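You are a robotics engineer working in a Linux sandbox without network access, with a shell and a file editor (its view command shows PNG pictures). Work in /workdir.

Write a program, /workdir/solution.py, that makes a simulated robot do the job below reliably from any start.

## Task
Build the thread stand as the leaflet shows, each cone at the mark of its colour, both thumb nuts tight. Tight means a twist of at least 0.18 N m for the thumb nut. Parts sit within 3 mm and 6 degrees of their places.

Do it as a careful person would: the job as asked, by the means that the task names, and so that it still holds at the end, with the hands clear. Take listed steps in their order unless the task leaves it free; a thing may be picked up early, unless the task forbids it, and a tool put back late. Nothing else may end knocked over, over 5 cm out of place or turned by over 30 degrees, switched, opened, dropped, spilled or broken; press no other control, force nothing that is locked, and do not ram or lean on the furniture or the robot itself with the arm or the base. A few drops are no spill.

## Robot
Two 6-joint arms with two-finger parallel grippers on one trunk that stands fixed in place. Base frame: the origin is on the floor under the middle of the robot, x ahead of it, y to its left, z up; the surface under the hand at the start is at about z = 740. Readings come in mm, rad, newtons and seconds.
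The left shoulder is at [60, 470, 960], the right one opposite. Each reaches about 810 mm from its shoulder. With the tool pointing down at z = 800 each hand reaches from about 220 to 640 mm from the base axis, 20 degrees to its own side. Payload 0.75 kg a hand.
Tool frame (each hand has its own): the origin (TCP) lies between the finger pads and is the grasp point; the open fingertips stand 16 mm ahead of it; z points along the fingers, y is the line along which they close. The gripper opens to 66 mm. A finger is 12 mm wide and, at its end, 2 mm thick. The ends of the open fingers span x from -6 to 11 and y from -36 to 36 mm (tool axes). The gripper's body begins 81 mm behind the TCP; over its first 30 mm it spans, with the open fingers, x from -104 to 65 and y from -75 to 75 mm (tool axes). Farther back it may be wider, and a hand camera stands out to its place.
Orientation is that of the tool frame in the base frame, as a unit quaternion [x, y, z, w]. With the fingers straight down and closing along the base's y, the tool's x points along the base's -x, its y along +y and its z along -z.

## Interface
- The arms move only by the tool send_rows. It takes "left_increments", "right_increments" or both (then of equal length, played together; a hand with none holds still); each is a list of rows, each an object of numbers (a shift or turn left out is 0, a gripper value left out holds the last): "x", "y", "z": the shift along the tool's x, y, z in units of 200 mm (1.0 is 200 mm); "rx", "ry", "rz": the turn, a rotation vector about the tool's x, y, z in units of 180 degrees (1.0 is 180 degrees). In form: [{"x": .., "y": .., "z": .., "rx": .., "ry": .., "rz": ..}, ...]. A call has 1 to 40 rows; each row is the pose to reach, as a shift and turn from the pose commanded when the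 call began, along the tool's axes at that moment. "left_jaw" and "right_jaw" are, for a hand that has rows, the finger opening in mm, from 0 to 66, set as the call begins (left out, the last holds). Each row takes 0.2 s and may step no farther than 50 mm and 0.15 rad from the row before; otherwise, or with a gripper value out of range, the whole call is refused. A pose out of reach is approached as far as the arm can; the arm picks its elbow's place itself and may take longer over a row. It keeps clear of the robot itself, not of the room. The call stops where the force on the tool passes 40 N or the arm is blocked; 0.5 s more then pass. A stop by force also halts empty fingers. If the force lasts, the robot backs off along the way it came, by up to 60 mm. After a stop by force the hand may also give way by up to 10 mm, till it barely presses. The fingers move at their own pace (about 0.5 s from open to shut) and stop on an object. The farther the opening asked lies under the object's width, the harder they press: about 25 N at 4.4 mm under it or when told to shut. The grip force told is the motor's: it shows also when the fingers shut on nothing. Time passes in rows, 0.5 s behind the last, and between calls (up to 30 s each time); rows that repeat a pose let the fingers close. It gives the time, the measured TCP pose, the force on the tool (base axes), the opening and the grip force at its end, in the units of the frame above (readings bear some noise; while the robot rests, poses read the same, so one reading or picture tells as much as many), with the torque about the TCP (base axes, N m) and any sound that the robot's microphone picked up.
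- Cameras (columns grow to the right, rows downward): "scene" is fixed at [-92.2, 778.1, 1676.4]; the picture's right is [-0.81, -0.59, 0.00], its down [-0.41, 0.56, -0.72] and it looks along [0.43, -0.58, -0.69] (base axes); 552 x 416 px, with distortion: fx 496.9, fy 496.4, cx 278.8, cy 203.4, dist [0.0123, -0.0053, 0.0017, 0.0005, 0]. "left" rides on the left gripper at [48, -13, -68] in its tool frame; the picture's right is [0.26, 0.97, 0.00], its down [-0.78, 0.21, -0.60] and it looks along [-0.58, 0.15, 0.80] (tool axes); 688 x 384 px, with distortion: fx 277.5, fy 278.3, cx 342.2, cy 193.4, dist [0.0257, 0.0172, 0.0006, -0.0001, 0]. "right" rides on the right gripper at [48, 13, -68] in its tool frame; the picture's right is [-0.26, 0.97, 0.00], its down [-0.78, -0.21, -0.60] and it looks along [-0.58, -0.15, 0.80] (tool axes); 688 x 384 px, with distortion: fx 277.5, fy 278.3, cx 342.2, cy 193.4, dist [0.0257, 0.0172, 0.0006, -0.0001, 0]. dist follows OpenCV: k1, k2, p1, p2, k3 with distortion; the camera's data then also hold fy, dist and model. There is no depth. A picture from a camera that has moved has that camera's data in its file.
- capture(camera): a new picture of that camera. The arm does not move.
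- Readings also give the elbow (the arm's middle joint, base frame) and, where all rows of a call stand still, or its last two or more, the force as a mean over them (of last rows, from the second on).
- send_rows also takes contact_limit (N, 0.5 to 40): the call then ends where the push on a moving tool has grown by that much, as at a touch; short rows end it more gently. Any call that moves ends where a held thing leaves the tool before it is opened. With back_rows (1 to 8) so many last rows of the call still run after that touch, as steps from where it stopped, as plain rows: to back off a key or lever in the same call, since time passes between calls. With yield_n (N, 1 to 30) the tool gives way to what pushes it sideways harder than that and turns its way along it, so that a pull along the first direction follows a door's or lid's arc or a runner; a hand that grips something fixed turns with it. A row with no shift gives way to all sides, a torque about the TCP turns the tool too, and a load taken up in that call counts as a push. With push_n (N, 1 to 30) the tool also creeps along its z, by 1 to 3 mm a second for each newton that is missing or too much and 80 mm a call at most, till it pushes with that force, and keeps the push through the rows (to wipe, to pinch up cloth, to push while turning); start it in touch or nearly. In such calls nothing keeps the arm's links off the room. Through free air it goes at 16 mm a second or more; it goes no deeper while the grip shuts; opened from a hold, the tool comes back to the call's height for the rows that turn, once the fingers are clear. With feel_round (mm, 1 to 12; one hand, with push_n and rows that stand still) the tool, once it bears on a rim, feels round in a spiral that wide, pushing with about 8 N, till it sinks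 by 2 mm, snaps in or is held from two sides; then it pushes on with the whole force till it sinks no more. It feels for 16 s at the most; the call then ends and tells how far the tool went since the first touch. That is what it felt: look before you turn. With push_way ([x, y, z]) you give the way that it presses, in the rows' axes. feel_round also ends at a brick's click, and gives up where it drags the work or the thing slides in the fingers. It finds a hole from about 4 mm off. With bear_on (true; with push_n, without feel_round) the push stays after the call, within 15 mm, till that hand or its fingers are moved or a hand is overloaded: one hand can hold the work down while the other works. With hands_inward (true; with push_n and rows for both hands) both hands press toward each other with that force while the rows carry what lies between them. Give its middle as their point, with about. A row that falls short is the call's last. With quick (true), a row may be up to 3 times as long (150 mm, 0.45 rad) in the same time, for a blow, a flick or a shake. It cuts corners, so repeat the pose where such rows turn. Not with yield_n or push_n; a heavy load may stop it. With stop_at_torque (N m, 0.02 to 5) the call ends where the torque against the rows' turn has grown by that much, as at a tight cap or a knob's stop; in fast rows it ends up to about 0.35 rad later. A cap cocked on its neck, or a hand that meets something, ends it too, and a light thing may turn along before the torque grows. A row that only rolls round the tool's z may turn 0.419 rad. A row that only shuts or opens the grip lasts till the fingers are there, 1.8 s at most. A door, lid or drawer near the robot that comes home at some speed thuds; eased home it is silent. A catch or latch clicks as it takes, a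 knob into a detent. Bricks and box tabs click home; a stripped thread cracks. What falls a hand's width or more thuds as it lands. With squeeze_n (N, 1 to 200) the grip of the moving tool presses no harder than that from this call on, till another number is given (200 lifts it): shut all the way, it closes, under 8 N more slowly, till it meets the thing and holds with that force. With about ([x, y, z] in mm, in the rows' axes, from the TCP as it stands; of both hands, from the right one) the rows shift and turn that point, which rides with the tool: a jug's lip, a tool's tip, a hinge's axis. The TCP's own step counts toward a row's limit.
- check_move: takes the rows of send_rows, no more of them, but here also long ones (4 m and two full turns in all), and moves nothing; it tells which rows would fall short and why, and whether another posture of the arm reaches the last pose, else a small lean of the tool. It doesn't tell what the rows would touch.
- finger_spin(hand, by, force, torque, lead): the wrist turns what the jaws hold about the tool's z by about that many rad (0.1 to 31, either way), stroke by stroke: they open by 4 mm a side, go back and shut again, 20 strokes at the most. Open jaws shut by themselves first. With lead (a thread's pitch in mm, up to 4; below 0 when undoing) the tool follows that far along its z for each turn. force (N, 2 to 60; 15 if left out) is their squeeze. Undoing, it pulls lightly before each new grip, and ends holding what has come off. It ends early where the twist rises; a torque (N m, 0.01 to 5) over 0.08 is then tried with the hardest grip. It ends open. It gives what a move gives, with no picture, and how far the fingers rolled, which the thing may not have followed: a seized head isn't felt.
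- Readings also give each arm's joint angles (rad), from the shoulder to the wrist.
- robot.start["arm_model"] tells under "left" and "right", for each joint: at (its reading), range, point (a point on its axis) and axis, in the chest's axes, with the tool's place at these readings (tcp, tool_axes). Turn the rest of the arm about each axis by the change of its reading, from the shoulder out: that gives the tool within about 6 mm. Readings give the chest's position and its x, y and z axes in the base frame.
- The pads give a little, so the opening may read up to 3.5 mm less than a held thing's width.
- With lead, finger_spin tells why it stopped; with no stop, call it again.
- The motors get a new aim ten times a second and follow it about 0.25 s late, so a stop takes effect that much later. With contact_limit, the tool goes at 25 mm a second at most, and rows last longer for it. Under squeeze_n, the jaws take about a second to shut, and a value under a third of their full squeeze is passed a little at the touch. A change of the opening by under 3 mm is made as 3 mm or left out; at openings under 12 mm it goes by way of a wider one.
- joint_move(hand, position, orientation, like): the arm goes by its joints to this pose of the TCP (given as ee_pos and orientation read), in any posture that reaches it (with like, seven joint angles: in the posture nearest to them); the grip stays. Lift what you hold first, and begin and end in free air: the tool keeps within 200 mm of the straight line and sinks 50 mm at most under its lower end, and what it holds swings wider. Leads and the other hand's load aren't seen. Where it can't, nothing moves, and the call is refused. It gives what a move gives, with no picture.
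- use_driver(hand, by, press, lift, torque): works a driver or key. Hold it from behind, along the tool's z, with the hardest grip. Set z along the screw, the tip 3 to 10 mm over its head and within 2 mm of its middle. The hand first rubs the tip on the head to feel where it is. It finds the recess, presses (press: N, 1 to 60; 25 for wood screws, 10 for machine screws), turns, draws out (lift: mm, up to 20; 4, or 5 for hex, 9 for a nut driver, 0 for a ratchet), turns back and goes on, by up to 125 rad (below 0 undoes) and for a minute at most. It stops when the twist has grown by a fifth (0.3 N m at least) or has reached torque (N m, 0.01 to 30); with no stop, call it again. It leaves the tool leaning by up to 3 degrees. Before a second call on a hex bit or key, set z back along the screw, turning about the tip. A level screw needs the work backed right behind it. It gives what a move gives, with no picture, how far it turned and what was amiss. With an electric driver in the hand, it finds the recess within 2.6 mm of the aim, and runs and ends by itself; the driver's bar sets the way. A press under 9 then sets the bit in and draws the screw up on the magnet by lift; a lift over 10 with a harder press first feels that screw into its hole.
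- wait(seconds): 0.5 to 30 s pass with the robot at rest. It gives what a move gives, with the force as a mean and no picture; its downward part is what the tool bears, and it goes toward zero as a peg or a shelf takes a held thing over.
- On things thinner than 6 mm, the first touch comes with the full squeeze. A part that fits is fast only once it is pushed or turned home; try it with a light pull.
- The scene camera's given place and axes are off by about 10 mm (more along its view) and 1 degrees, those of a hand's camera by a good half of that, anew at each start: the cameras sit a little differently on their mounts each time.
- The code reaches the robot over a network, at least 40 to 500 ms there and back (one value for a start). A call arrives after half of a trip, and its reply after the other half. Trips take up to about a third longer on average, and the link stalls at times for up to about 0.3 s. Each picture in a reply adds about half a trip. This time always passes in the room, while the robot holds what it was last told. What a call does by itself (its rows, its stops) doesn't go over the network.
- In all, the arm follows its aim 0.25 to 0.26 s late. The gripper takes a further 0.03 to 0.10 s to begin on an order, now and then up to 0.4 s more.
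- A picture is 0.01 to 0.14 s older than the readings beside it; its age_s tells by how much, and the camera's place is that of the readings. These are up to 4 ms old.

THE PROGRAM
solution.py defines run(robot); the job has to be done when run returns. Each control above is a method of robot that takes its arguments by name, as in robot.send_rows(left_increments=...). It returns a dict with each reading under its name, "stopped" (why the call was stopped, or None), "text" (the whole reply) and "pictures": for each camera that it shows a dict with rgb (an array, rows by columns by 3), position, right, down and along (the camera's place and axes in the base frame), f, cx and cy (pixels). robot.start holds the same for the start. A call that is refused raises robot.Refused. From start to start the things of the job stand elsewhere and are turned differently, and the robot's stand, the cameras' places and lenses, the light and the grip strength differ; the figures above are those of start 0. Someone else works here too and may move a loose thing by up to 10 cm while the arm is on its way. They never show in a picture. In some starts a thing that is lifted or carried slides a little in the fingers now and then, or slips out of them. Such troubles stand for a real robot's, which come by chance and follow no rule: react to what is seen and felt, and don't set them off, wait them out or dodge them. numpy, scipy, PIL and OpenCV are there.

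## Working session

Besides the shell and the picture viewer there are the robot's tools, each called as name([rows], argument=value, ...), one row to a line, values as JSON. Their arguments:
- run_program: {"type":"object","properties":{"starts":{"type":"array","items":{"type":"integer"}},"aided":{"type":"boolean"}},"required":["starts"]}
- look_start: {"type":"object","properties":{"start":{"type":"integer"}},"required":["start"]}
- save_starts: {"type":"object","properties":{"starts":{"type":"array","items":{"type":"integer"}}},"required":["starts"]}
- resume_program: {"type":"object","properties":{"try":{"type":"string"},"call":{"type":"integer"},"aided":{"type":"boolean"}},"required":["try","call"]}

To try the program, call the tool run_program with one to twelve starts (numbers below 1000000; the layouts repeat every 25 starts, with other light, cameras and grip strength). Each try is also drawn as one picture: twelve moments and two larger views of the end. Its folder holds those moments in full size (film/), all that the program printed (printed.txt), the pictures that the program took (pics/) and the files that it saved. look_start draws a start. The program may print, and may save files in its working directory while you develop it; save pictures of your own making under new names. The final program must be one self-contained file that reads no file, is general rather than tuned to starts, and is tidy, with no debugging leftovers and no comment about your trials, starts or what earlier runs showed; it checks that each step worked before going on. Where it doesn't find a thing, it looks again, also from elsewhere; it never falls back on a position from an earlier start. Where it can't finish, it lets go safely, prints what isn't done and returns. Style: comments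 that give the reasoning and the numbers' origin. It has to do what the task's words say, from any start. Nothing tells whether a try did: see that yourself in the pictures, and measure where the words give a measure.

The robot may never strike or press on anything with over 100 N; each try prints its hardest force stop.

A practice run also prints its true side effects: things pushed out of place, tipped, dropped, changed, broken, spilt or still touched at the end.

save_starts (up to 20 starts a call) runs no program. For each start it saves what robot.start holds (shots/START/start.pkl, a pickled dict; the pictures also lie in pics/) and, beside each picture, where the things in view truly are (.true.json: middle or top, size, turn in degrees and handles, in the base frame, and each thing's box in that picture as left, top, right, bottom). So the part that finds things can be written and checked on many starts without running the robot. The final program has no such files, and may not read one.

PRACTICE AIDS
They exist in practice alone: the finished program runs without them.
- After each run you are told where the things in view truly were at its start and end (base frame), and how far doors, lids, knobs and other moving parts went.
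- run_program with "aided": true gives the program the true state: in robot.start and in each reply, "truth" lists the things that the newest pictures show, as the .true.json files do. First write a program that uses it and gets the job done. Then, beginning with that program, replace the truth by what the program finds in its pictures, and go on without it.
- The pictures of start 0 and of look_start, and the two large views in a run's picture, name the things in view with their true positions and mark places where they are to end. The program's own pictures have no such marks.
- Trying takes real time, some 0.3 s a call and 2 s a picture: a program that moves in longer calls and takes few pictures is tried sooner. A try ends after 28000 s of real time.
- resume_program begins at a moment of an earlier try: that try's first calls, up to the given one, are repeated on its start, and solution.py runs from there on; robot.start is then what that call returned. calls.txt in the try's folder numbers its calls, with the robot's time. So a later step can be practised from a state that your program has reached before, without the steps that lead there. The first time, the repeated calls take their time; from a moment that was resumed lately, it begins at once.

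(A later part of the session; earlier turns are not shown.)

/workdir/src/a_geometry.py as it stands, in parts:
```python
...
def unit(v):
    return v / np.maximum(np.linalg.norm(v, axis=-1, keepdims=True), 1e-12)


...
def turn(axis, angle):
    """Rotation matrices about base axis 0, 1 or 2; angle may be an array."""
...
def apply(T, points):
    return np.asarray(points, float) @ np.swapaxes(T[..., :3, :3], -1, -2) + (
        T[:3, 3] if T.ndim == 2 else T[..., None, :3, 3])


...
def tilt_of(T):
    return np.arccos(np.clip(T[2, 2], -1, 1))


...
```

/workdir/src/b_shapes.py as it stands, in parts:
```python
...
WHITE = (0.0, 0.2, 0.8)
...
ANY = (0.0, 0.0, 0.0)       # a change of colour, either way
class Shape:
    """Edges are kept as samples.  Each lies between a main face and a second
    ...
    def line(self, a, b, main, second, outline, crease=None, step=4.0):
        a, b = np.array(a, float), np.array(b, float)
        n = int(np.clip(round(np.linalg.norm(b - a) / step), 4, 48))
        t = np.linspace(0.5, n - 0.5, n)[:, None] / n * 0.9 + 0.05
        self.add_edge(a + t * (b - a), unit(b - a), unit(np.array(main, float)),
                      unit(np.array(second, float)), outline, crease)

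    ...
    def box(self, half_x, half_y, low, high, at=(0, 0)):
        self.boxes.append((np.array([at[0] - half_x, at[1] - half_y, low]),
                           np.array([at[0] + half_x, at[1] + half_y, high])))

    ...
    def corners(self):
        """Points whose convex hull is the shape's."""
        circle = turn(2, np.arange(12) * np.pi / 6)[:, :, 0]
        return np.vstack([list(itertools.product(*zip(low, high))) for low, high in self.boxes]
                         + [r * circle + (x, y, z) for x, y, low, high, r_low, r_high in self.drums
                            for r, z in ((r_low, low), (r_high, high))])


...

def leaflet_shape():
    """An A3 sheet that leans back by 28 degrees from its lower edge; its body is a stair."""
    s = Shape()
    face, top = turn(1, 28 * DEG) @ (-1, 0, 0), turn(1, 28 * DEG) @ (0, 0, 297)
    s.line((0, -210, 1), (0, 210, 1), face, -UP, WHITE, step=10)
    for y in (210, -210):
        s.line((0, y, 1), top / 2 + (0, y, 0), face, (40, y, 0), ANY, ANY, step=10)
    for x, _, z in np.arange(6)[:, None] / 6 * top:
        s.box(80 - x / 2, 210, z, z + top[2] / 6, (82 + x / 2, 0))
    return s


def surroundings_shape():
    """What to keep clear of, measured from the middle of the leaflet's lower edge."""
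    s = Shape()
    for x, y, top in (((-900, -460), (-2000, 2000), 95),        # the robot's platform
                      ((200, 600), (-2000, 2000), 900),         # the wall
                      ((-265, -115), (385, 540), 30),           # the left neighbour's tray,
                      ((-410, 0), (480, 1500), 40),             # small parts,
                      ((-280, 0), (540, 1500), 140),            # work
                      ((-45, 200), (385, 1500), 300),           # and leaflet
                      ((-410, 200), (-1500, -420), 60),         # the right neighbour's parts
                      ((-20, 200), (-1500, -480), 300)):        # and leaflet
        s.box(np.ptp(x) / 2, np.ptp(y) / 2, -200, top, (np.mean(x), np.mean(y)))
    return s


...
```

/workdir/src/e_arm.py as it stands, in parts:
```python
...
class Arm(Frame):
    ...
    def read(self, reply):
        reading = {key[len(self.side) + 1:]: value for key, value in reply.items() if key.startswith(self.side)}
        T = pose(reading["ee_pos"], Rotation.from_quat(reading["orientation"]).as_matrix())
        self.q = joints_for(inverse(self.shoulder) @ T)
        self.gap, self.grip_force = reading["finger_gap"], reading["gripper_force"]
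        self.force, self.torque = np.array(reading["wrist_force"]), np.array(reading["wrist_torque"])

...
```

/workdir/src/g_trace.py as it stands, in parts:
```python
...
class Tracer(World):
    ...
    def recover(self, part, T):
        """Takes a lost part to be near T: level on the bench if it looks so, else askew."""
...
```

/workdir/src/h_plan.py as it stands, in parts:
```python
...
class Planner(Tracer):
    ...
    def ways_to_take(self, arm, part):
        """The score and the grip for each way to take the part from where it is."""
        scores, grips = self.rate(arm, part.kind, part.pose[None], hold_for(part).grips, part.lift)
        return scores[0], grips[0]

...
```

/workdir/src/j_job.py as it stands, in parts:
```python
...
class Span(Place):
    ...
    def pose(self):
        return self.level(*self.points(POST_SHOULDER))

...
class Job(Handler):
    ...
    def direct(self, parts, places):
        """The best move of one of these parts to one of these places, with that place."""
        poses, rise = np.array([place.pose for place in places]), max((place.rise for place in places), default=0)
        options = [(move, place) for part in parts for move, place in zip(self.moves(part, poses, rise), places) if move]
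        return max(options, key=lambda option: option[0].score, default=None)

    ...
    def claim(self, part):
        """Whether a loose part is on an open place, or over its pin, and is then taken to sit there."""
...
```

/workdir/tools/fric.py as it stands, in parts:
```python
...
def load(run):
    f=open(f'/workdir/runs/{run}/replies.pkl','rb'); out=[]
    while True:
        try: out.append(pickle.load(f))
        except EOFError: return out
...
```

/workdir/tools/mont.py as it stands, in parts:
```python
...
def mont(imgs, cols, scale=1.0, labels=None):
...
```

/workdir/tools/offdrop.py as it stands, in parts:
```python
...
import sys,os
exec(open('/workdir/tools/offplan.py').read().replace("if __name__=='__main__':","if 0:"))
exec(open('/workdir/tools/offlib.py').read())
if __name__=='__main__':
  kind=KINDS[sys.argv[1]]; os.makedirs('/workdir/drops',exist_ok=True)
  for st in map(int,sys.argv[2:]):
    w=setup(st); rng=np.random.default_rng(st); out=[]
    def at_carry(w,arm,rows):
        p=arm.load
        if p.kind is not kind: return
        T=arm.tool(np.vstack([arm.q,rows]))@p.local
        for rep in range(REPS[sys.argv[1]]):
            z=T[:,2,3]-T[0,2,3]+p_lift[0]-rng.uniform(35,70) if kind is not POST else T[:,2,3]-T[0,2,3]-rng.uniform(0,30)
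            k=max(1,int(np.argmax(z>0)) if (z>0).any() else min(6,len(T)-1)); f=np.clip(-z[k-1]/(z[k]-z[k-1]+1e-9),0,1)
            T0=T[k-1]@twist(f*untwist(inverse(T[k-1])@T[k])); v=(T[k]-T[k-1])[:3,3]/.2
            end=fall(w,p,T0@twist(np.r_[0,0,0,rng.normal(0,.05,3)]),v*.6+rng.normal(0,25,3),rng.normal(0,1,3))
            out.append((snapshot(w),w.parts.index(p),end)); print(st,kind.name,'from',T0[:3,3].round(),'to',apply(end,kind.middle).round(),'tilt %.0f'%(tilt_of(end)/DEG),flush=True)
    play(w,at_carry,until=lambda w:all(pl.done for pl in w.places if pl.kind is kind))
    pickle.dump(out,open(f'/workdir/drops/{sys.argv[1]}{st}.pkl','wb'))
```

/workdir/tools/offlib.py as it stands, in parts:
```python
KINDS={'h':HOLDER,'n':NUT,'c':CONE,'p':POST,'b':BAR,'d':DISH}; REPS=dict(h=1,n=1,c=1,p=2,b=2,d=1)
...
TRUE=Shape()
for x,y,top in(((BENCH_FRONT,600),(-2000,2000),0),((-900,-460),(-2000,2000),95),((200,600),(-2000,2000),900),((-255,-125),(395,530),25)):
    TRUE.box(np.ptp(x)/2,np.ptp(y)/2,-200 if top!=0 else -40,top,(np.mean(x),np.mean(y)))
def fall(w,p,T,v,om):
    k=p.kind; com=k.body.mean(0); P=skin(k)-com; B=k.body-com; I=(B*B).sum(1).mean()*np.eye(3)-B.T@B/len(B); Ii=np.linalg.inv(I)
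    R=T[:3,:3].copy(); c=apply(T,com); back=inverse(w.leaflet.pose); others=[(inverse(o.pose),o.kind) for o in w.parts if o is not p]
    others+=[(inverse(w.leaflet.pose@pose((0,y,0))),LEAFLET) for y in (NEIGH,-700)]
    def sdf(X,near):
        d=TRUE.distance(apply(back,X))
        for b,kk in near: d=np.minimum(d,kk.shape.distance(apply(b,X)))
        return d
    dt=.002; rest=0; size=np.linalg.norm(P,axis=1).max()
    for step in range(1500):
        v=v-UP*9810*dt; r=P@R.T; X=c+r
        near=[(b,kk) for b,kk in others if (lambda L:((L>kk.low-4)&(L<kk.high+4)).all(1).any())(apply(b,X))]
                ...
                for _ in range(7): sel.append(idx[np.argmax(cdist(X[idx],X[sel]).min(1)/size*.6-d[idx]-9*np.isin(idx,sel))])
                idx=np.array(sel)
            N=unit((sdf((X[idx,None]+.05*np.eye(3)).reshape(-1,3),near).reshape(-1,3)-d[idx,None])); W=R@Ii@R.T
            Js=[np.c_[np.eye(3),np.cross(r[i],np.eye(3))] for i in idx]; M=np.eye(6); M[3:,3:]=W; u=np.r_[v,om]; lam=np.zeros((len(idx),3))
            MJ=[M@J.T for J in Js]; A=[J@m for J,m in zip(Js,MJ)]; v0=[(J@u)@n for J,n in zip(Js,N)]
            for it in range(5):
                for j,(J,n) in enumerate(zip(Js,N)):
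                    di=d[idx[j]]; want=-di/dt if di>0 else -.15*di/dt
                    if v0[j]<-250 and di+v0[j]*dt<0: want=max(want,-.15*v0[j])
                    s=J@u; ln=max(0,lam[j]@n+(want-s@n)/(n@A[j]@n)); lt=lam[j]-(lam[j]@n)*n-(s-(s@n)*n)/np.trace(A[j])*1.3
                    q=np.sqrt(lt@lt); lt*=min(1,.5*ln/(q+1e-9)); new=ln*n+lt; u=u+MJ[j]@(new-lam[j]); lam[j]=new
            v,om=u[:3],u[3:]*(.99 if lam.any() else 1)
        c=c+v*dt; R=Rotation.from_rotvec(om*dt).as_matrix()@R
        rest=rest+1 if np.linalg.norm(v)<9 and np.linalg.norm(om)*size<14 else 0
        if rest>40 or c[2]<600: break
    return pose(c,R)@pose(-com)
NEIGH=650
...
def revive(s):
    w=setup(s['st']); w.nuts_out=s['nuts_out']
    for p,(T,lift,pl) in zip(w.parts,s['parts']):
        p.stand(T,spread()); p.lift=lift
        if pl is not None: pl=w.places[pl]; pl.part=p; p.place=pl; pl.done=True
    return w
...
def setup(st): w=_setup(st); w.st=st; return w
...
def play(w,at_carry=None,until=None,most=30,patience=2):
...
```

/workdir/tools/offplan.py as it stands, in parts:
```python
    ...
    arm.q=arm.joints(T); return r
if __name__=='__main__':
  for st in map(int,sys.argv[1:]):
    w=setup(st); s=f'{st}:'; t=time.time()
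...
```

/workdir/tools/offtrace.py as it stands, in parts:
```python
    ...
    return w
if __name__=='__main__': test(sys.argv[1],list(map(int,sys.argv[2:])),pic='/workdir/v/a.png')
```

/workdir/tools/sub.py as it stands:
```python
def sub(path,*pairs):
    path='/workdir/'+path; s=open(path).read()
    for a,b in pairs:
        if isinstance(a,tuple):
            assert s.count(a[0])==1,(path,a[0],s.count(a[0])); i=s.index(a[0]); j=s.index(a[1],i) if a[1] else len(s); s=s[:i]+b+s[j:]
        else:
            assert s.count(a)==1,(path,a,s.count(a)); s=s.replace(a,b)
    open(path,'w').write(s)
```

```bash
cd /workdir && cat > /tmp/e.py <<'E'
exec(open('/workdir/tools/sub.py').read())
sub('src/b_shapes.py',
(('def leaflet_shape():','def surroundings_shape'),'''SHEET_TOP = turn(1, 28 * DEG) @ (0, 0, 297)     # a leaflet is an A3 sheet that leans back by 28 degrees


def add_easel(s, at=(0, 0)):
    """A leaflet's body, as a stair that rises from the middle of its lower edge."""
    for x, _, z in np.arange(6)[:, None] / 6 * SHEET_TOP:
        s.box(80 - x / 2, 210, z, z + SHEET_TOP[2] / 6, (at[0] + 82 + x / 2, at[1]))


def leaflet_shape():
    s = Shape()
    face = np.cross(SHEET_TOP, (0, 1, 0))
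    s.line((0, -210, 1), (0, 210, 1), face, -UP, WHITE, step=10)
    for y in (210, -210):
        s.line((0, y, 1), SHEET_TOP / 2 + (0, y, 0), face, (40, y, 0), ANY, ANY, step=10)
    add_easel(s)
    return s


'''),
("""                      ((-410, 0), (480, 1500), 40),             # small parts,
                      ((-280, 0), (540, 1500), 140),            # work
                      ((-45, 200), (385, 1500), 300),           # and leaflet
""","""                      ((-410, 0), (480, 1500), 40),             # small parts
                      ((-280, 0), (540, 1500), 140),            # and work
"""),
("""(np.mean(x), np.mean(y)))
""","""(np.mean(x), np.mean(y)))
    add_easel(s, (-42, 595))                                    # the left neighbour's leaflet
"""))
sub('tools/offlib.py',("pose((0,y,0))),LEAFLET) for y in (NEIGH,-700)]","pose(y)),LEAFLET) for y in ((-37,599,0),(0,-700,0))]"),("want=max(want,-.15*v0[j])","want=max(want,-(.55 if k is CONE else .35)*v0[j])"),
("((-255,-125),(395,530),25)","((-255,-125),(395,530),25),((-410,0),(560,900),30)"))
s=open('tools/offdrop.py').read()
s=s.replace("kind=KINDS[sys.argv[1]]; ","").replace("sys.argv[2:]","sys.argv[1:]").replace("if p.kind is not kind: return","kind=p.kind; key=kind.name.split()[-1][0]").replace("REPS[sys.argv[1]]","REPS[key]").replace(",until=lambda w:all(pl.done for pl in w.places if pl.kind is kind)","").replace("{sys.argv[1]}{st}","{st}")
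open('tools/offdrop.py','w').write(s)
E
python /tmp/e.py; rm -rf drops; python - <<'E'
import glob
for f in sorted(glob.glob('/workdir/src/[ab]_*.py')): exec(open(f).read())
print(unit(np.cross(SHEET_TOP,(0,1,0))),turn(1,28*DEG)@(-1,0,0))
E
(OMP_NUM_THREADS=1 nohup python tools/offdrop.py 0 1 2 3 4 5 6 7 8 9 > /tmp/d1 2>&1 &) ; (OMP_NUM_THREADS=1 nohup python tools/offdrop.py 10 11 12 13 14 15 16 17 18 19 > /tmp/d2 2>&1 &); sleep 200; cat /tmp/d1 | cut -c1-100 | head -50; cat src/c_vision.py
```

```text
[-0.88294759  0.          0.46947156] [-0.88294759  0.          0.46947156]
0 dish from [ 677. -267.  797.] to [ 677. -265.  750.] tilt 0
0 dish from [ 475. -174.  804.] to [ 471. -174.  757.] tilt 8
0 dish from [ 314. -210.  776.] to [ 315. -207.  750.] tilt 0
0 dish from [ 307. -168.  799.] to [ 308. -167.  750.] tilt 0
0 holder from [565. 156. 795.] to [527. 181. 753.] tilt 98
0 holder from [527.  14. 803.] to [562.  21. 753.] tilt 99
0 cone from [588. 354. 789.] to [581. 364. 827.] tilt 0
0 holder from [685. 348. 797.] to [652. 370. 753.] tilt 99
0 thumb nut from [582. -48. 794.] to [582.  -0. 749.] tilt 180
0 post from [546. 249. 788.] to [678. 289. 748.] tilt 90
0 post from [546. 227. 812.] to [484. 151. 765.] tilt 83
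0 post from [595. 255. 810.] to [650. 148. 832.] tilt 44
0 post from [592. 260. 817.] to [468. 231. 774.] tilt 95
0 cone from [324. 419. 795.] to [344. 426. 827.] tilt 0
0 cone from [564. 128. 780.] to [639. 147. 833.] tilt 46
0 cone from [472. 351. 798.] to [599. 276. 794.] tilt 84
0 bar from [303.  67. 823.] to [309.  59. 758.] tilt 0
0 bar from [308.  80. 795.] to [309.  78. 758.] tilt 0
0 thumb nut from [339. -85. 798.] to [304. -47. 749.] tilt 180
0 thumb nut from [535. -55. 778.] to [546. -70. 754.] tilt 90
1 dish from [ 668. -205.  793.] to [ 668. -199.  750.] tilt 0
1 dish from [ 511. -157.  801.] to [ 513. -154.  750.] tilt 0
1 dish from [ 337. -157.  801.] to [ 332. -155.  750.] tilt 0
1 holder from [579. 160. 779.] to [583. 117. 753.] tilt 99
1 holder from [557. 111. 805.] to [536.  77. 753.] tilt 98
1 holder from [590. 111. 803.] to [628.  96. 753.] tilt 99
1 thumb nut from [ 562. -180.  775.] to [ 574. -162.  754.] tilt 90
1 post from [561. 250. 802.] to [529. 349. 755.] tilt 94
1 post from [557. 279. 795.] to [583. 142. 748.] tilt 90
# ----------------------------------------------------------------------------
# Fitting a shape's edges to one picture.
# ----------------------------------------------------------------------------

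class Samples:
    """Edge samples in a picture: pixel, unit normal into the face seen, look,
    weight, depth, and the pixel's change for a twist of the part (n x 2 x 6)."""

    def __init__(self, uv, normal, look, group, depth, motion):
        self.uv, self.normal, self.look, self.depth, self.motion = uv, normal, look, depth, motion
        self.across = np.einsum("nij,ni->nj", motion, normal)
        self.group = np.unique(group, return_inverse=True)[1]
        # Samples closer than about 2 px share their noise, and all samples of one
        # edge share its bias (blur, shadow, rounded corners: 0.25 px and 0.2 mm).
        self.count = np.bincount(self.group)[self.group]
        length = np.array([np.ptp(uv[self.group == g], axis=0).max() for g in range(self.group.max() + 1)])
        self.free = np.minimum(self.count, 1 + length[self.group] / 2)
        self.share = np.sqrt(self.free) / self.count    # an edge counts with the root of its length
        self.share[(look == 0).all(1)] *= 0.6           # an edge of either sign is met by chance more often


def sample(image, uv, border):
    """An image's channels at these pixels, interpolated."""
    flat = np.clip(uv, -9, 1e4).reshape(-1, 2).astype(np.float32)
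    rows = -(-len(flat) // 1024)        # remap takes at most 32767 a side
    out = cv2.remap(image, np.resize(flat, (rows, 1024, 2)), None, cv2.INTER_LINEAR, borderMode=border)
    return out.reshape(rows * 1024, -1)[:len(flat)].reshape(uv.shape[:-1] + (-1,))


class View:
    """One picture with its lens."""

    def __init__(self, picture):
        self.rgb = cv2.GaussianBlur(picture["rgb"].astype(np.float32), (0, 0), 0.7)
        self.height, self.width = self.rgb.shape[:2]
        self.focal = np.array([picture["f"], picture.get("fy", picture["f"])])
        self.centre = np.array([picture["cx"], picture["cy"]])
        self.dist = np.asarray(picture.get("dist", np.zeros(5)), float)
        self.clear = np.ones((self.height, self.width), np.uint8)   # 0 where the own fingers are
        # Contrast is judged against the picture's own brightness.
        self.gain = 170.0 / max(np.percentile(self.rgb[::4, ::4].mean(2), 85), 40.0)

    def pixels(self, points):
        """Camera-frame points to pixels, with OpenCV's distortion model."""
        xy = points[..., :2] / np.maximum(points[..., 2:], 1e-3)
        x, y = xy[..., 0], xy[..., 1]
        r = np.minimum(x * x + y * y, 4.0)
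        k1, k2, p1, p2, k3 = self.dist
        radial = 1 + r * (k1 + r * (k2 + r * k3))
        return self.centre + self.focal * np.stack([x * radial + 2 * p1 * x * y + p2 * (r + 2 * x * x),
                                                    y * radial + p1 * (r + 2 * y * y) + 2 * p2 * x * y], -1)

    def shows(self, uv, border=3):
        u, v = np.round(np.clip(uv, -1, 1e4)).astype(int).T
        inside = (u >= border) & (u < self.width - border) & (v >= border) & (v < self.height - border)
        return (inside & (self.clear[np.where(inside, v, 0), np.where(inside, u, 0)] > 0)).T

    def colours(self, uv):
        return sample(self.rgb, uv, cv2.BORDER_REPLICATE)

    def rays(self):
        """Camera-frame directions (n x 3) through the picture, one for 4 x 4 pixels."""
        uv = np.dstack(np.meshgrid(np.arange(1.5, self.width, 4), np.arange(1.5, self.height, 4))).reshape(-1, 2)
        rays = np.insert((uv - self.centre) / self.focal, 2, 1.0, 1)
        for _ in range(5):
            rays[:, :2] -= 0.7 * (self.pixels(rays) - uv) / self.focal
        return rays

    def without(self, rays):
        """A mask that leaves out the fingers and these of the rays, with a margin for blur."""
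        hidden = cv2.resize(rays.reshape(self.height // 4, -1).astype(np.uint8), (self.width, self.height))
        return (self.clear * (1 - cv2.dilate(hidden, np.ones((7, 7), np.uint8))))[..., None]

    def samples(self, shape, T, hidden=None):
        """The edges of a shape at pose T (camera frame) that this picture can show."""
        eye = inverse(T)[:3, 3]
        points, tangent, into, look, group = shape.edges(eye)
        seen = apply(T, points)
        keep = np.flatnonzero(~np.isnan(look[:, 0]) & (seen[:, 2] > 15) & self.shows(self.pixels(seen)))
        keep = keep[~shape.hides(eye, points[keep], -0.4)]
        if hidden is not None and len(keep):
            keep = keep[~hidden(seen[keep])]
        if len(keep) < 6:
            return None
        points, seen, uv = points[keep], seen[keep], self.pixels(seen[keep])
        shift = np.stack([self.pixels(seen + 0.01 * axis) - uv for axis in T[:3, :3].T], -1) / 0.01
        along = unit(np.einsum("nij,nj->ni", shift, tangent[keep]))
        normal = np.c_[-along[:, 1], along[:, 0]]
        normal *= np.where(np.einsum("nij,nj,ni->n", shift, into[keep], normal) < 0, -1, 1)[:, None]
        motion = np.concatenate([shift, np.cross(points[:, None], shift)], -1)
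        return Samples(uv, normal, look[keep], group[keep], seen[:, 2], motion)

    def strength(self, step, look):
        """0 to 1: how well a colour step per pixel agrees with an edge's look.
        The cameras' grain alone gives steps of up to about 1.5."""
        step = step * self.gain
        size = np.where((look == 0).all(-1), np.sqrt((step * step).mean(-1)), (step * look).sum(-1))
        return np.maximum(size - 1.5, 0) / (np.abs(size) + 5), size

    def profiles(self, s, reach, pitch):
        """Edge strength along each sample's normal, from -reach to reach pixels."""
        t = np.arange(-np.ceil(reach / pitch) - 1, np.ceil(reach / pitch) + 2) * pitch
        line = s.uv[:, None] + t[:, None] * s.normal[:, None]
        side = (s.normal[:, ::-1] * (-1, 1))[:, None]
        colour = sum(self.colours(line + k * side) for k in (-1, 0, 1)) / 3
        strength, size = self.strength((colour[:, 2:] - colour[:, :-2]) / (2 * pitch), s.look[:, None])
        return t[1:-1], strength * self.shows(line[:, 1:-1], 1), size

    def slide(self, s, root, prior):
        """The best twist among those that mainly shift the part in the picture."""
        to_shift = s.motion.mean(0) @ root
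        reach = np.minimum(3.5 * np.linalg.norm(to_shift, axis=1), 120)
        pitch = max(1.5, np.sqrt(reach.prod()) / 30)
        grid = np.stack(np.meshgrid(*(np.arange(-(r // pitch), r // pitch + 1) * pitch for r in reach)), -1)
        z = grid.reshape(-1, 2) @ np.linalg.pinv(to_shift, 1e-3).T
        z = z[(z * z).sum(1) < 3.6 ** 2]
        few = np.unique(np.linspace(0, len(s.uv) - 1, 70).astype(int))
        uv = s.uv[few] + np.einsum("nij,hj->hni", s.motion[few] @ root, z)
        width = max(1.5, pitch)
        step = (self.colours(uv + width * s.normal[few]) - self.colours(uv - width * s.normal[few])) / 4
        strength = np.where(self.shows(uv), self.strength(step, s.look[few])[0], 0.2)
        return z[np.argmax(strength @ s.share[few] * len(s.uv) / len(few) - prior * (z * z).sum(1))]

    def shake(self, s, root, start, spread, prior):
        """Cross-entropy search over all six freedoms, on ever sharper edge profiles."""
        across = s.across @ root
        reach = np.clip(3 * np.sqrt(np.einsum("ni,ij,nj->n", across, spread, across)).max(), 4, 45)
        t, strength, _ = self.profiles(s, reach, 1.0)
        strength = strength.astype(np.float32)
        random, mean = np.random.default_rng(0), np.zeros(6)
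        for _ in range(8):
            size = np.sqrt(np.einsum("ni,ij,nj->n", across, spread, across).mean())
            if size < 0.5:
                break
            wide = 2 * int(size / 3) + 1
            soft = cv2.blur(cv2.dilate(strength, np.ones((1, wide), np.uint8)), (wide, 1))
            z = mean + random.standard_normal((700, 6)) @ matrix_root(spread).T
            index = np.clip(np.round(z @ across.T - t[0]), 0, len(t) - 1).astype(int)
            score = soft[np.arange(len(across)), index] @ s.share - prior * ((start + z) ** 2).sum(1)
            best = z[np.argsort(-score)[:25]]
            mean, spread = best.mean(0), 1.3 * np.cov(best.T) + 0.03 * spread
        return start + mean

    def nearest_edges(self, s, reach):
        """For each sample the offset to the likeliest edge near it, and its strength."""
        t, strength, size = self.profiles(s, reach + 1, 0.5)
        peak = (size[:, 1:-1] >= size[:, :-2]) & (size[:, 1:-1] > size[:, 2:])
        score = np.where(peak, strength[:, 1:-1] * np.exp(-2 * (t[1:-1] / reach) ** 2), 0)
        rows, k = np.arange(len(score)), score.argmax(1) + 1
        before, at, after = size[rows, k - 1], size[rows, k], size[rows, k + 1]
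        offset = t[k] + np.clip(0.25 * (before - after) / np.minimum(before - 2 * at + after, -1e-6), -0.5, 0.5)
        return offset, strength[rows, k] * (score.max(1) > 0)

    def fit(self, shape, T, covariance, hidden=None):
        """Fits a shape that is expected at T, with this covariance of its twist."""
        root, prior = matrix_root(covariance), 0.15
        s = self.samples(shape, T, hidden)
        if s is None:
            return None
        z, spread = np.zeros(6), np.eye(6)
        to_shift = s.motion.mean(0) @ root
        rest = np.eye(6) - np.linalg.pinv(to_shift, 1e-3) @ to_shift
        wobble, unslid = (np.sqrt(((s.across @ root @ m) ** 2).sum(1).mean()) for m in (spread, rest))
        if wobble > 2 and wobble > 2.5 * unslid:
            z = self.slide(s, root, prior)
            spread = rest + (np.eye(6) - rest) * (max(1.0, unslid) / wobble) ** 2
            s = self.samples(shape, T @ twist(root @ z), hidden)
        if s is not None and wobble > 0.8:
            z = self.shake(s, root, z, spread, prior)
        for reach in (3.0, 2.2, 2.0):
            s = self.samples(shape, T @ twist(root @ z), hidden)
            if s is None:
                return None
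            offset, strength = self.nearest_edges(s, reach)
            noise = 0.2 * s.count / s.free + s.count * (0.25 ** 2 + (0.2 * self.focal[0] / s.depth) ** 2)
            across, step = s.across @ root, np.zeros(6)
            for _ in range(4):
                miss = offset - across @ step
                weight = np.minimum(2 * strength, 1) / (1 + (2.5 * miss / reach) ** 2) ** 2 / noise
                step = np.linalg.solve(across.T @ (weight[:, None] * across) + np.eye(6),
                                       across.T @ (weight * offset) - z)
            z = z + step
        found = np.minimum(3 * strength, 1) * np.exp(-(miss / 1.3) ** 2)
        return Fit(T @ twist(root @ z), s, weight, offset - across @ step, found)


class Fit:
    """pose: in the camera frame.  information, pull: the normal equations of a twist
    from it.  support: the share of the edges found.  amount: how much edge was in view."""

    def __init__(self, T, samples, weight, miss, found):
        self.pose, self.samples, self.found = T, samples, found
        self.information = samples.across.T @ (weight[:, None] * samples.across)
        self.pull = samples.across.T @ (weight * miss)
        self.amount = samples.share.sum()
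        self.support = found @ samples.share / self.amount

    def pull_from(self, T):
        return self.pull + self.information @ untwist(inverse(T) @ self.pose)

    def evidence(self, T, covariance):
        """The log likelihood of the edges found, were the part at T with this covariance."""
        pull, widening = self.pull_from(T), np.eye(6) + self.information @ covariance
        return (pull @ covariance @ np.linalg.solve(widening, pull) - np.linalg.slogdet(widening)[1]) / 2


def matrix_root(covariance):
    values, vectors = np.linalg.eigh(covariance)
    return vectors * np.sqrt(np.maximum(values, 1e-14))
```

```bash
cd /workdir && cat > tools/offfix.py <<'E'
"""Offline: can the plan go on after each saved fall?  offfix.py kinds layouts|case ids"""
import sys,os
exec(open('/workdir/tools/offplan.py').read().replace("if __name__=='__main__':","if 0:"))
exec(open('/workdir/tools/offlib.py').read())
def case(st,n):
    s,i,T=pickle.load(open(f'/workdir/drops/{st}.pkl','rb'))[n]; w=revive(s); p=w.parts[i]; p.place=None
    if apply(T,p.kind.middle)[2]<700: return w,None
    for q in w.places:
        if q.part is p: q.part=None; q.done=False
    w.trail=[]; w.recover(p,T); w.claim(p)
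    return w,p
def cases(kinds,args):
    for a in args:
        if '.' in a: yield tuple(map(int,a.split('.'))); continue
        for n,(s,i,T) in enumerate(pickle.load(open(f'/workdir/drops/{a}.pkl','rb'))):
            if _W.parts[i].kind.name.split()[-1][0] in kinds: yield int(a),n
_W=setup(0)
if __name__=='__main__':
  for st,n in cases(sys.argv[1],sys.argv[2:]):
    w,p=case(st,n); t=time.time()
    if not p: print(f'{st}.{n} OFF the bench',flush=True); continue
    head=f'{st}.{n} {p.kind.name.split()[-1]} {apply(p.pose,p.kind.middle).round()} t{tilt_of(p.pose)/DEG:.0f} ax{np.arctan2(*p.pose[1::-1,2])/DEG:.0f}'
    def fine(w): return p.place or not p.fallen and p.kind is not POST and (w.direct([p],[q for q in w.places if q.kind is p.kind and not q.part]) or p.kind in (NUT,DISH,HOLDER) and p.pose[2,3]<741 and max(w.ways_to_take(a,p)[0].max() for a in w.arms)>0)
    ok,s=play(w,until=fine,most=12)
    print(head,'ok' if ok else 'STUCK',s,'%.0fs'%(time.time()-t),flush=True)
E
sleep 560; ls drops
```

```text
0.pkl
1.pkl
10.pkl
11.pkl
12.pkl
13.pkl
14.pkl
15.pkl
16.pkl
17.pkl
2.pkl
3.pkl
4.pkl
5.pkl
6.pkl
7.pkl
8.pkl
```

```bash
sleep 575; ls /workdir/drops
```

```text
0.pkl
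1.pkl
10.pkl
11.pkl
12.pkl
13.pkl
14.pkl
15.pkl
16.pkl
17.pkl
18.pkl
19.pkl
2.pkl
3.pkl
4.pkl
5.pkl
6.pkl
7.pkl
8.pkl
9.pkl
```

```bash
cd /workdir && (OMP_NUM_THREADS=1 timeout 570 python tools/offfix.py pcb 0 1 2 3 4 5 6 > /tmp/a 2>&1 & OMP_NUM_THREADS=1 timeout 570 python tools/offfix.py pcb 10 11 12 13 14 15 16 > /tmp/b 2>&1; wait); cat /tmp/a /tmp/b | awk '{k=$2; n[k]++; if($0~/STUCK|OFF/) f[k]++} END{for(k in n) print k,n[k],f[k]}'; cat /tmp/a /tmp/b | grep -E "STUCK|OFF|Error" | cut -c1-150
```

```text
cone 46 5
post 56 19
bar 28 2
0.9 post [678. 289. 748.] t90 ax-6 STUCK  pL45>45:11 FAIL FAIL 2s
1.9 post [486. 330. 766.] t99 ax169 STUCK  FAIL FAIL 1s
1.10 post [661. 368. 763.] t97 ax69 STUCK  FAIL FAIL 1s
2.10 post [680. 336. 767.] t101 ax21 STUCK  FAIL FAIL 1s
3.8 post [591. -21. 748.] t90 ax-87 STUCK  pL35>35:13 FAIL FAIL 1s
3.9 post [578. -22. 748.] t90 ax-40 STUCK  pL35>35:13 FAIL FAIL 1s
3.16 bar [275. 159. 750.] t36 ax176 STUCK  FAIL FAIL 0s
4.11 post [656. 290. 766.] t100 ax33 STUCK  FAIL FAIL 1s
5.9 post [583. 113. 748.] t90 ax-119 STUCK  pL40>40:12 FAIL FAIL 1s
5.11 post [618. 157. 748.] t90 ax-99 STUCK  FAIL FAIL 1s
5.12 post [469. 275. 764.] t90 ax180 STUCK  FAIL FAIL 1s
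5.14 cone [567. 530. 771.] t99 ax67 STUCK  FAIL FAIL 16s
6.14 cone [763. 459. 771.] t99 ax12 STUCK  FAIL FAIL 18s
10.14 cone [581. 509. 772.] t99 ax94 STUCK  FAIL FAIL 18s
11.10 post [505. 108. 760.] t88 ax-96 STUCK  pL50>50:10 FAIL FAIL 2s
11.18 bar [310.  45. 750.] t36 ax-173 STUCK  FAIL FAIL 0s
12.9 post [527.  88. 762.] t84 ax-135 STUCK  pL50>50:9 FAIL FAIL 1s
12.11 post [575. 135. 763.] t99 ax-100 STUCK  (pfL32>39:-19 t91@543,75) (pfL30>30:-20 t90@569,64) (pfL30>28:-15 t92@572,88) (pfL40>39:-16 t91@565,76) 
12.12 post [486. 298. 766.] t99 ax162 STUCK  FAIL FAIL 1s
13.12 post [679. 396. 748.] t90 ax22 STUCK  FAIL FAIL 1s
14.8 post [648. 266. 778.] t90 ax50 STUCK  pL50>50:10 FAIL FAIL 1s
14.11 post [468. 288. 748.] t90 ax-177 STUCK  (pfL10>8:-16 t92@543,75) (pfL30>28:-18 t92@587,62) (pfL30>28:-16 t92@567,72) (pfL30>30:-17 t90@573,75) (
14.12 cone [364. 551. 786.] t90 ax85 STUCK  FAIL FAIL 18s
15.10 post [625. 232. 748.] t90 ax-83 STUCK  FAIL FAIL 1s
15.11 cone [222. 526. 743.] t116 ax100 STUCK  FAIL FAIL 17s
16.9 post [507. 279. 751.] t90 ax87 STUCK  pL40>40:11 FAIL FAIL 1s
```

```bash
cd /workdir && cat > tools/offmap.py <<'E'
import sys
exec(open('/workdir/tools/offfix.py').read().replace("if __name__=='__main__':","if 0:"))
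def draw(w,p,label):
    im=np.full((290,380,3),255,np.uint8); px=lambda P:np.c_[(w.leaflet.pose[1,3]+560-P[:,1])/2.2,(850-P[:,0])/2.2].round().astype(np.int32)
    items=[]
    for o,T,sh in [(o,o.pose,o.kind.shape) for o in w.parts]+[(None,w.leaflet.pose,SURROUNDINGS)]:
        for b in sh.boxes+sh.drums:
            s=Shape(); (s.boxes if len(b)==2 else s.drums).append(b); C=apply(T,s.corners()); items.append((C[:,2].max(),o,C))
    for z,o,C in sorted(items,key=lambda i:i[0]+500*(i[1] is p)):
        g=int(np.clip(225-(z-740)*.7,20,255)); cv2.fillConvexPoly(im,cv2.convexHull(px(C)),(0,0,255) if o is p else (g,g,g))
    cv2.circle(im,tuple(px(p.pose[None,:3,3])[0]),3,(255,0,0),-1); cv2.putText(im,label,(150,14),0,.5,(0,160,0),2); cv2.rectangle(im,(0,0),(379,289),(0,0,0))
    return im
if __name__=='__main__':
    ims=[]
    for st,n in cases('',sys.argv[1:]):
        w,p=case(st,n); ims.append(draw(w,p,f'{st}.{n} t{tilt_of(p.pose)/DEG:.0f}'))
    cv2.imwrite('/workdir/v/a.png',mont(ims,4))
E
python tools/offmap.py 0.9 1.9 1.10 3.8 4.11 5.9 5.11 5.12 11.10 12.11 14.11 16.9 5.14 10.14 14.12 15.11
```

```text
Traceback (most recent call last):
  File "/workdir/tools/offmap.py", line 2, in <module>
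    exec(open('/workdir/tools/offfix.py').read().replace("if __name__=='__main__':","if 0:"))
    ~~~~^^^^^^^^^^^^^^^^^^^^^^^^^^^^^^^^^^^^^^^^^^^^^^^^^^^^^^^^^^^^^^^^^^^^^^^^^^^^^^^^^^^^^
  File "<string>", line 3, in <module>
  File "<string>", line 24, in <module>
ValueError: invalid literal for int() with base 10: '0.9'
```

View /workdir/v/a.png

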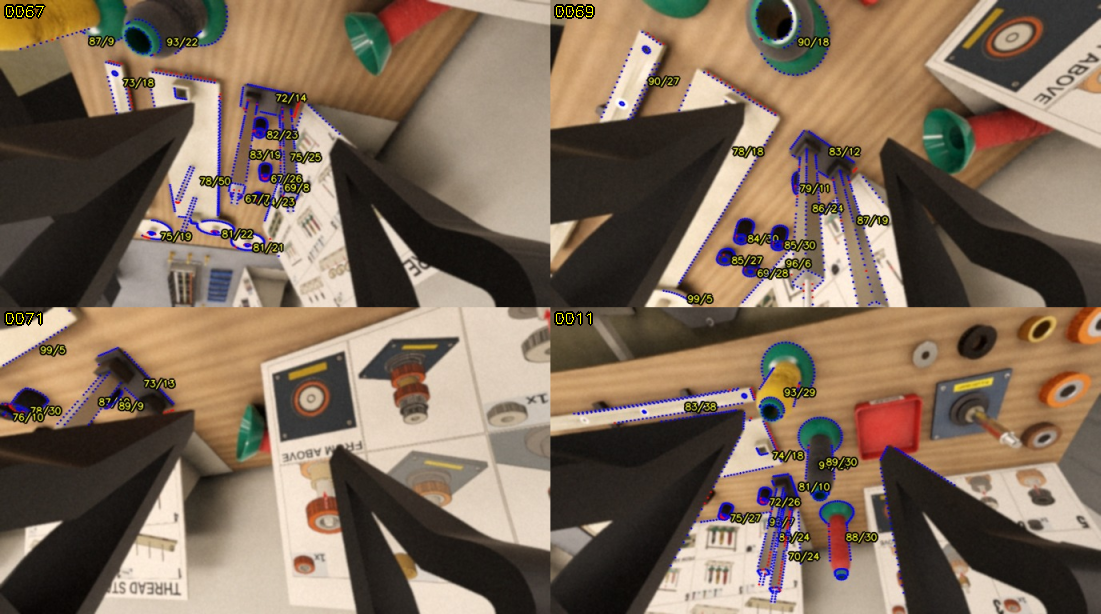

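```bash
cd /workdir && sed -i "2s/.*/_me=__name__; __name__='lib'; exec(open('\/workdir\/tools\/offfix.py').read()); __name__=_me/" tools/offmap.py && python tools/offmap.py 0.9 1.9 1.10 3.8 4.11 5.9 5.11 5.12 11.10 12.11 14.11 16.9 5.14 10.14 14.12 15.11 && echo drawn
```

```text
drawn
```

```bash
cd /workdir; ls; wc -l src/*.py; ls tools
```

```text
drop.json
drops
old
pics
runs
shots
solution.py
src
start0
tools
v
   154 src/a_geometry.py
   310 src/b_shapes.py
   209 src/c_vision.py
    73 src/d_belief.py
   200 src/e_arm.py
   400 src/f_world.py
   114 src/g_trace.py
   265 src/h_plan.py
   307 src/i_handle.py
   316 src/j_job.py
  2348 total
__pycache__
base.py
batch.py
boxes.py
cal.py
ckload.py
dev.py
devlib.py
devrun.py
dims.py
e1.py
e2.py
e3.py
e4.py
exp1.py
exp2.py
exp3.py
fakesim.py
fit_fingers.py
fit_fingers2.py
fit_fingers3.py
fric.py
ident.py
ident2.py
layouts.py
mk.sh
mont.py
off.py
offdrop.py
offfix.py
offlib.py
offmap.py
offplan.py
offright.py
offsurvey.py
offtrace.py
reheld.py
reps.py
sfm.py
snaps.py
sub.py
```

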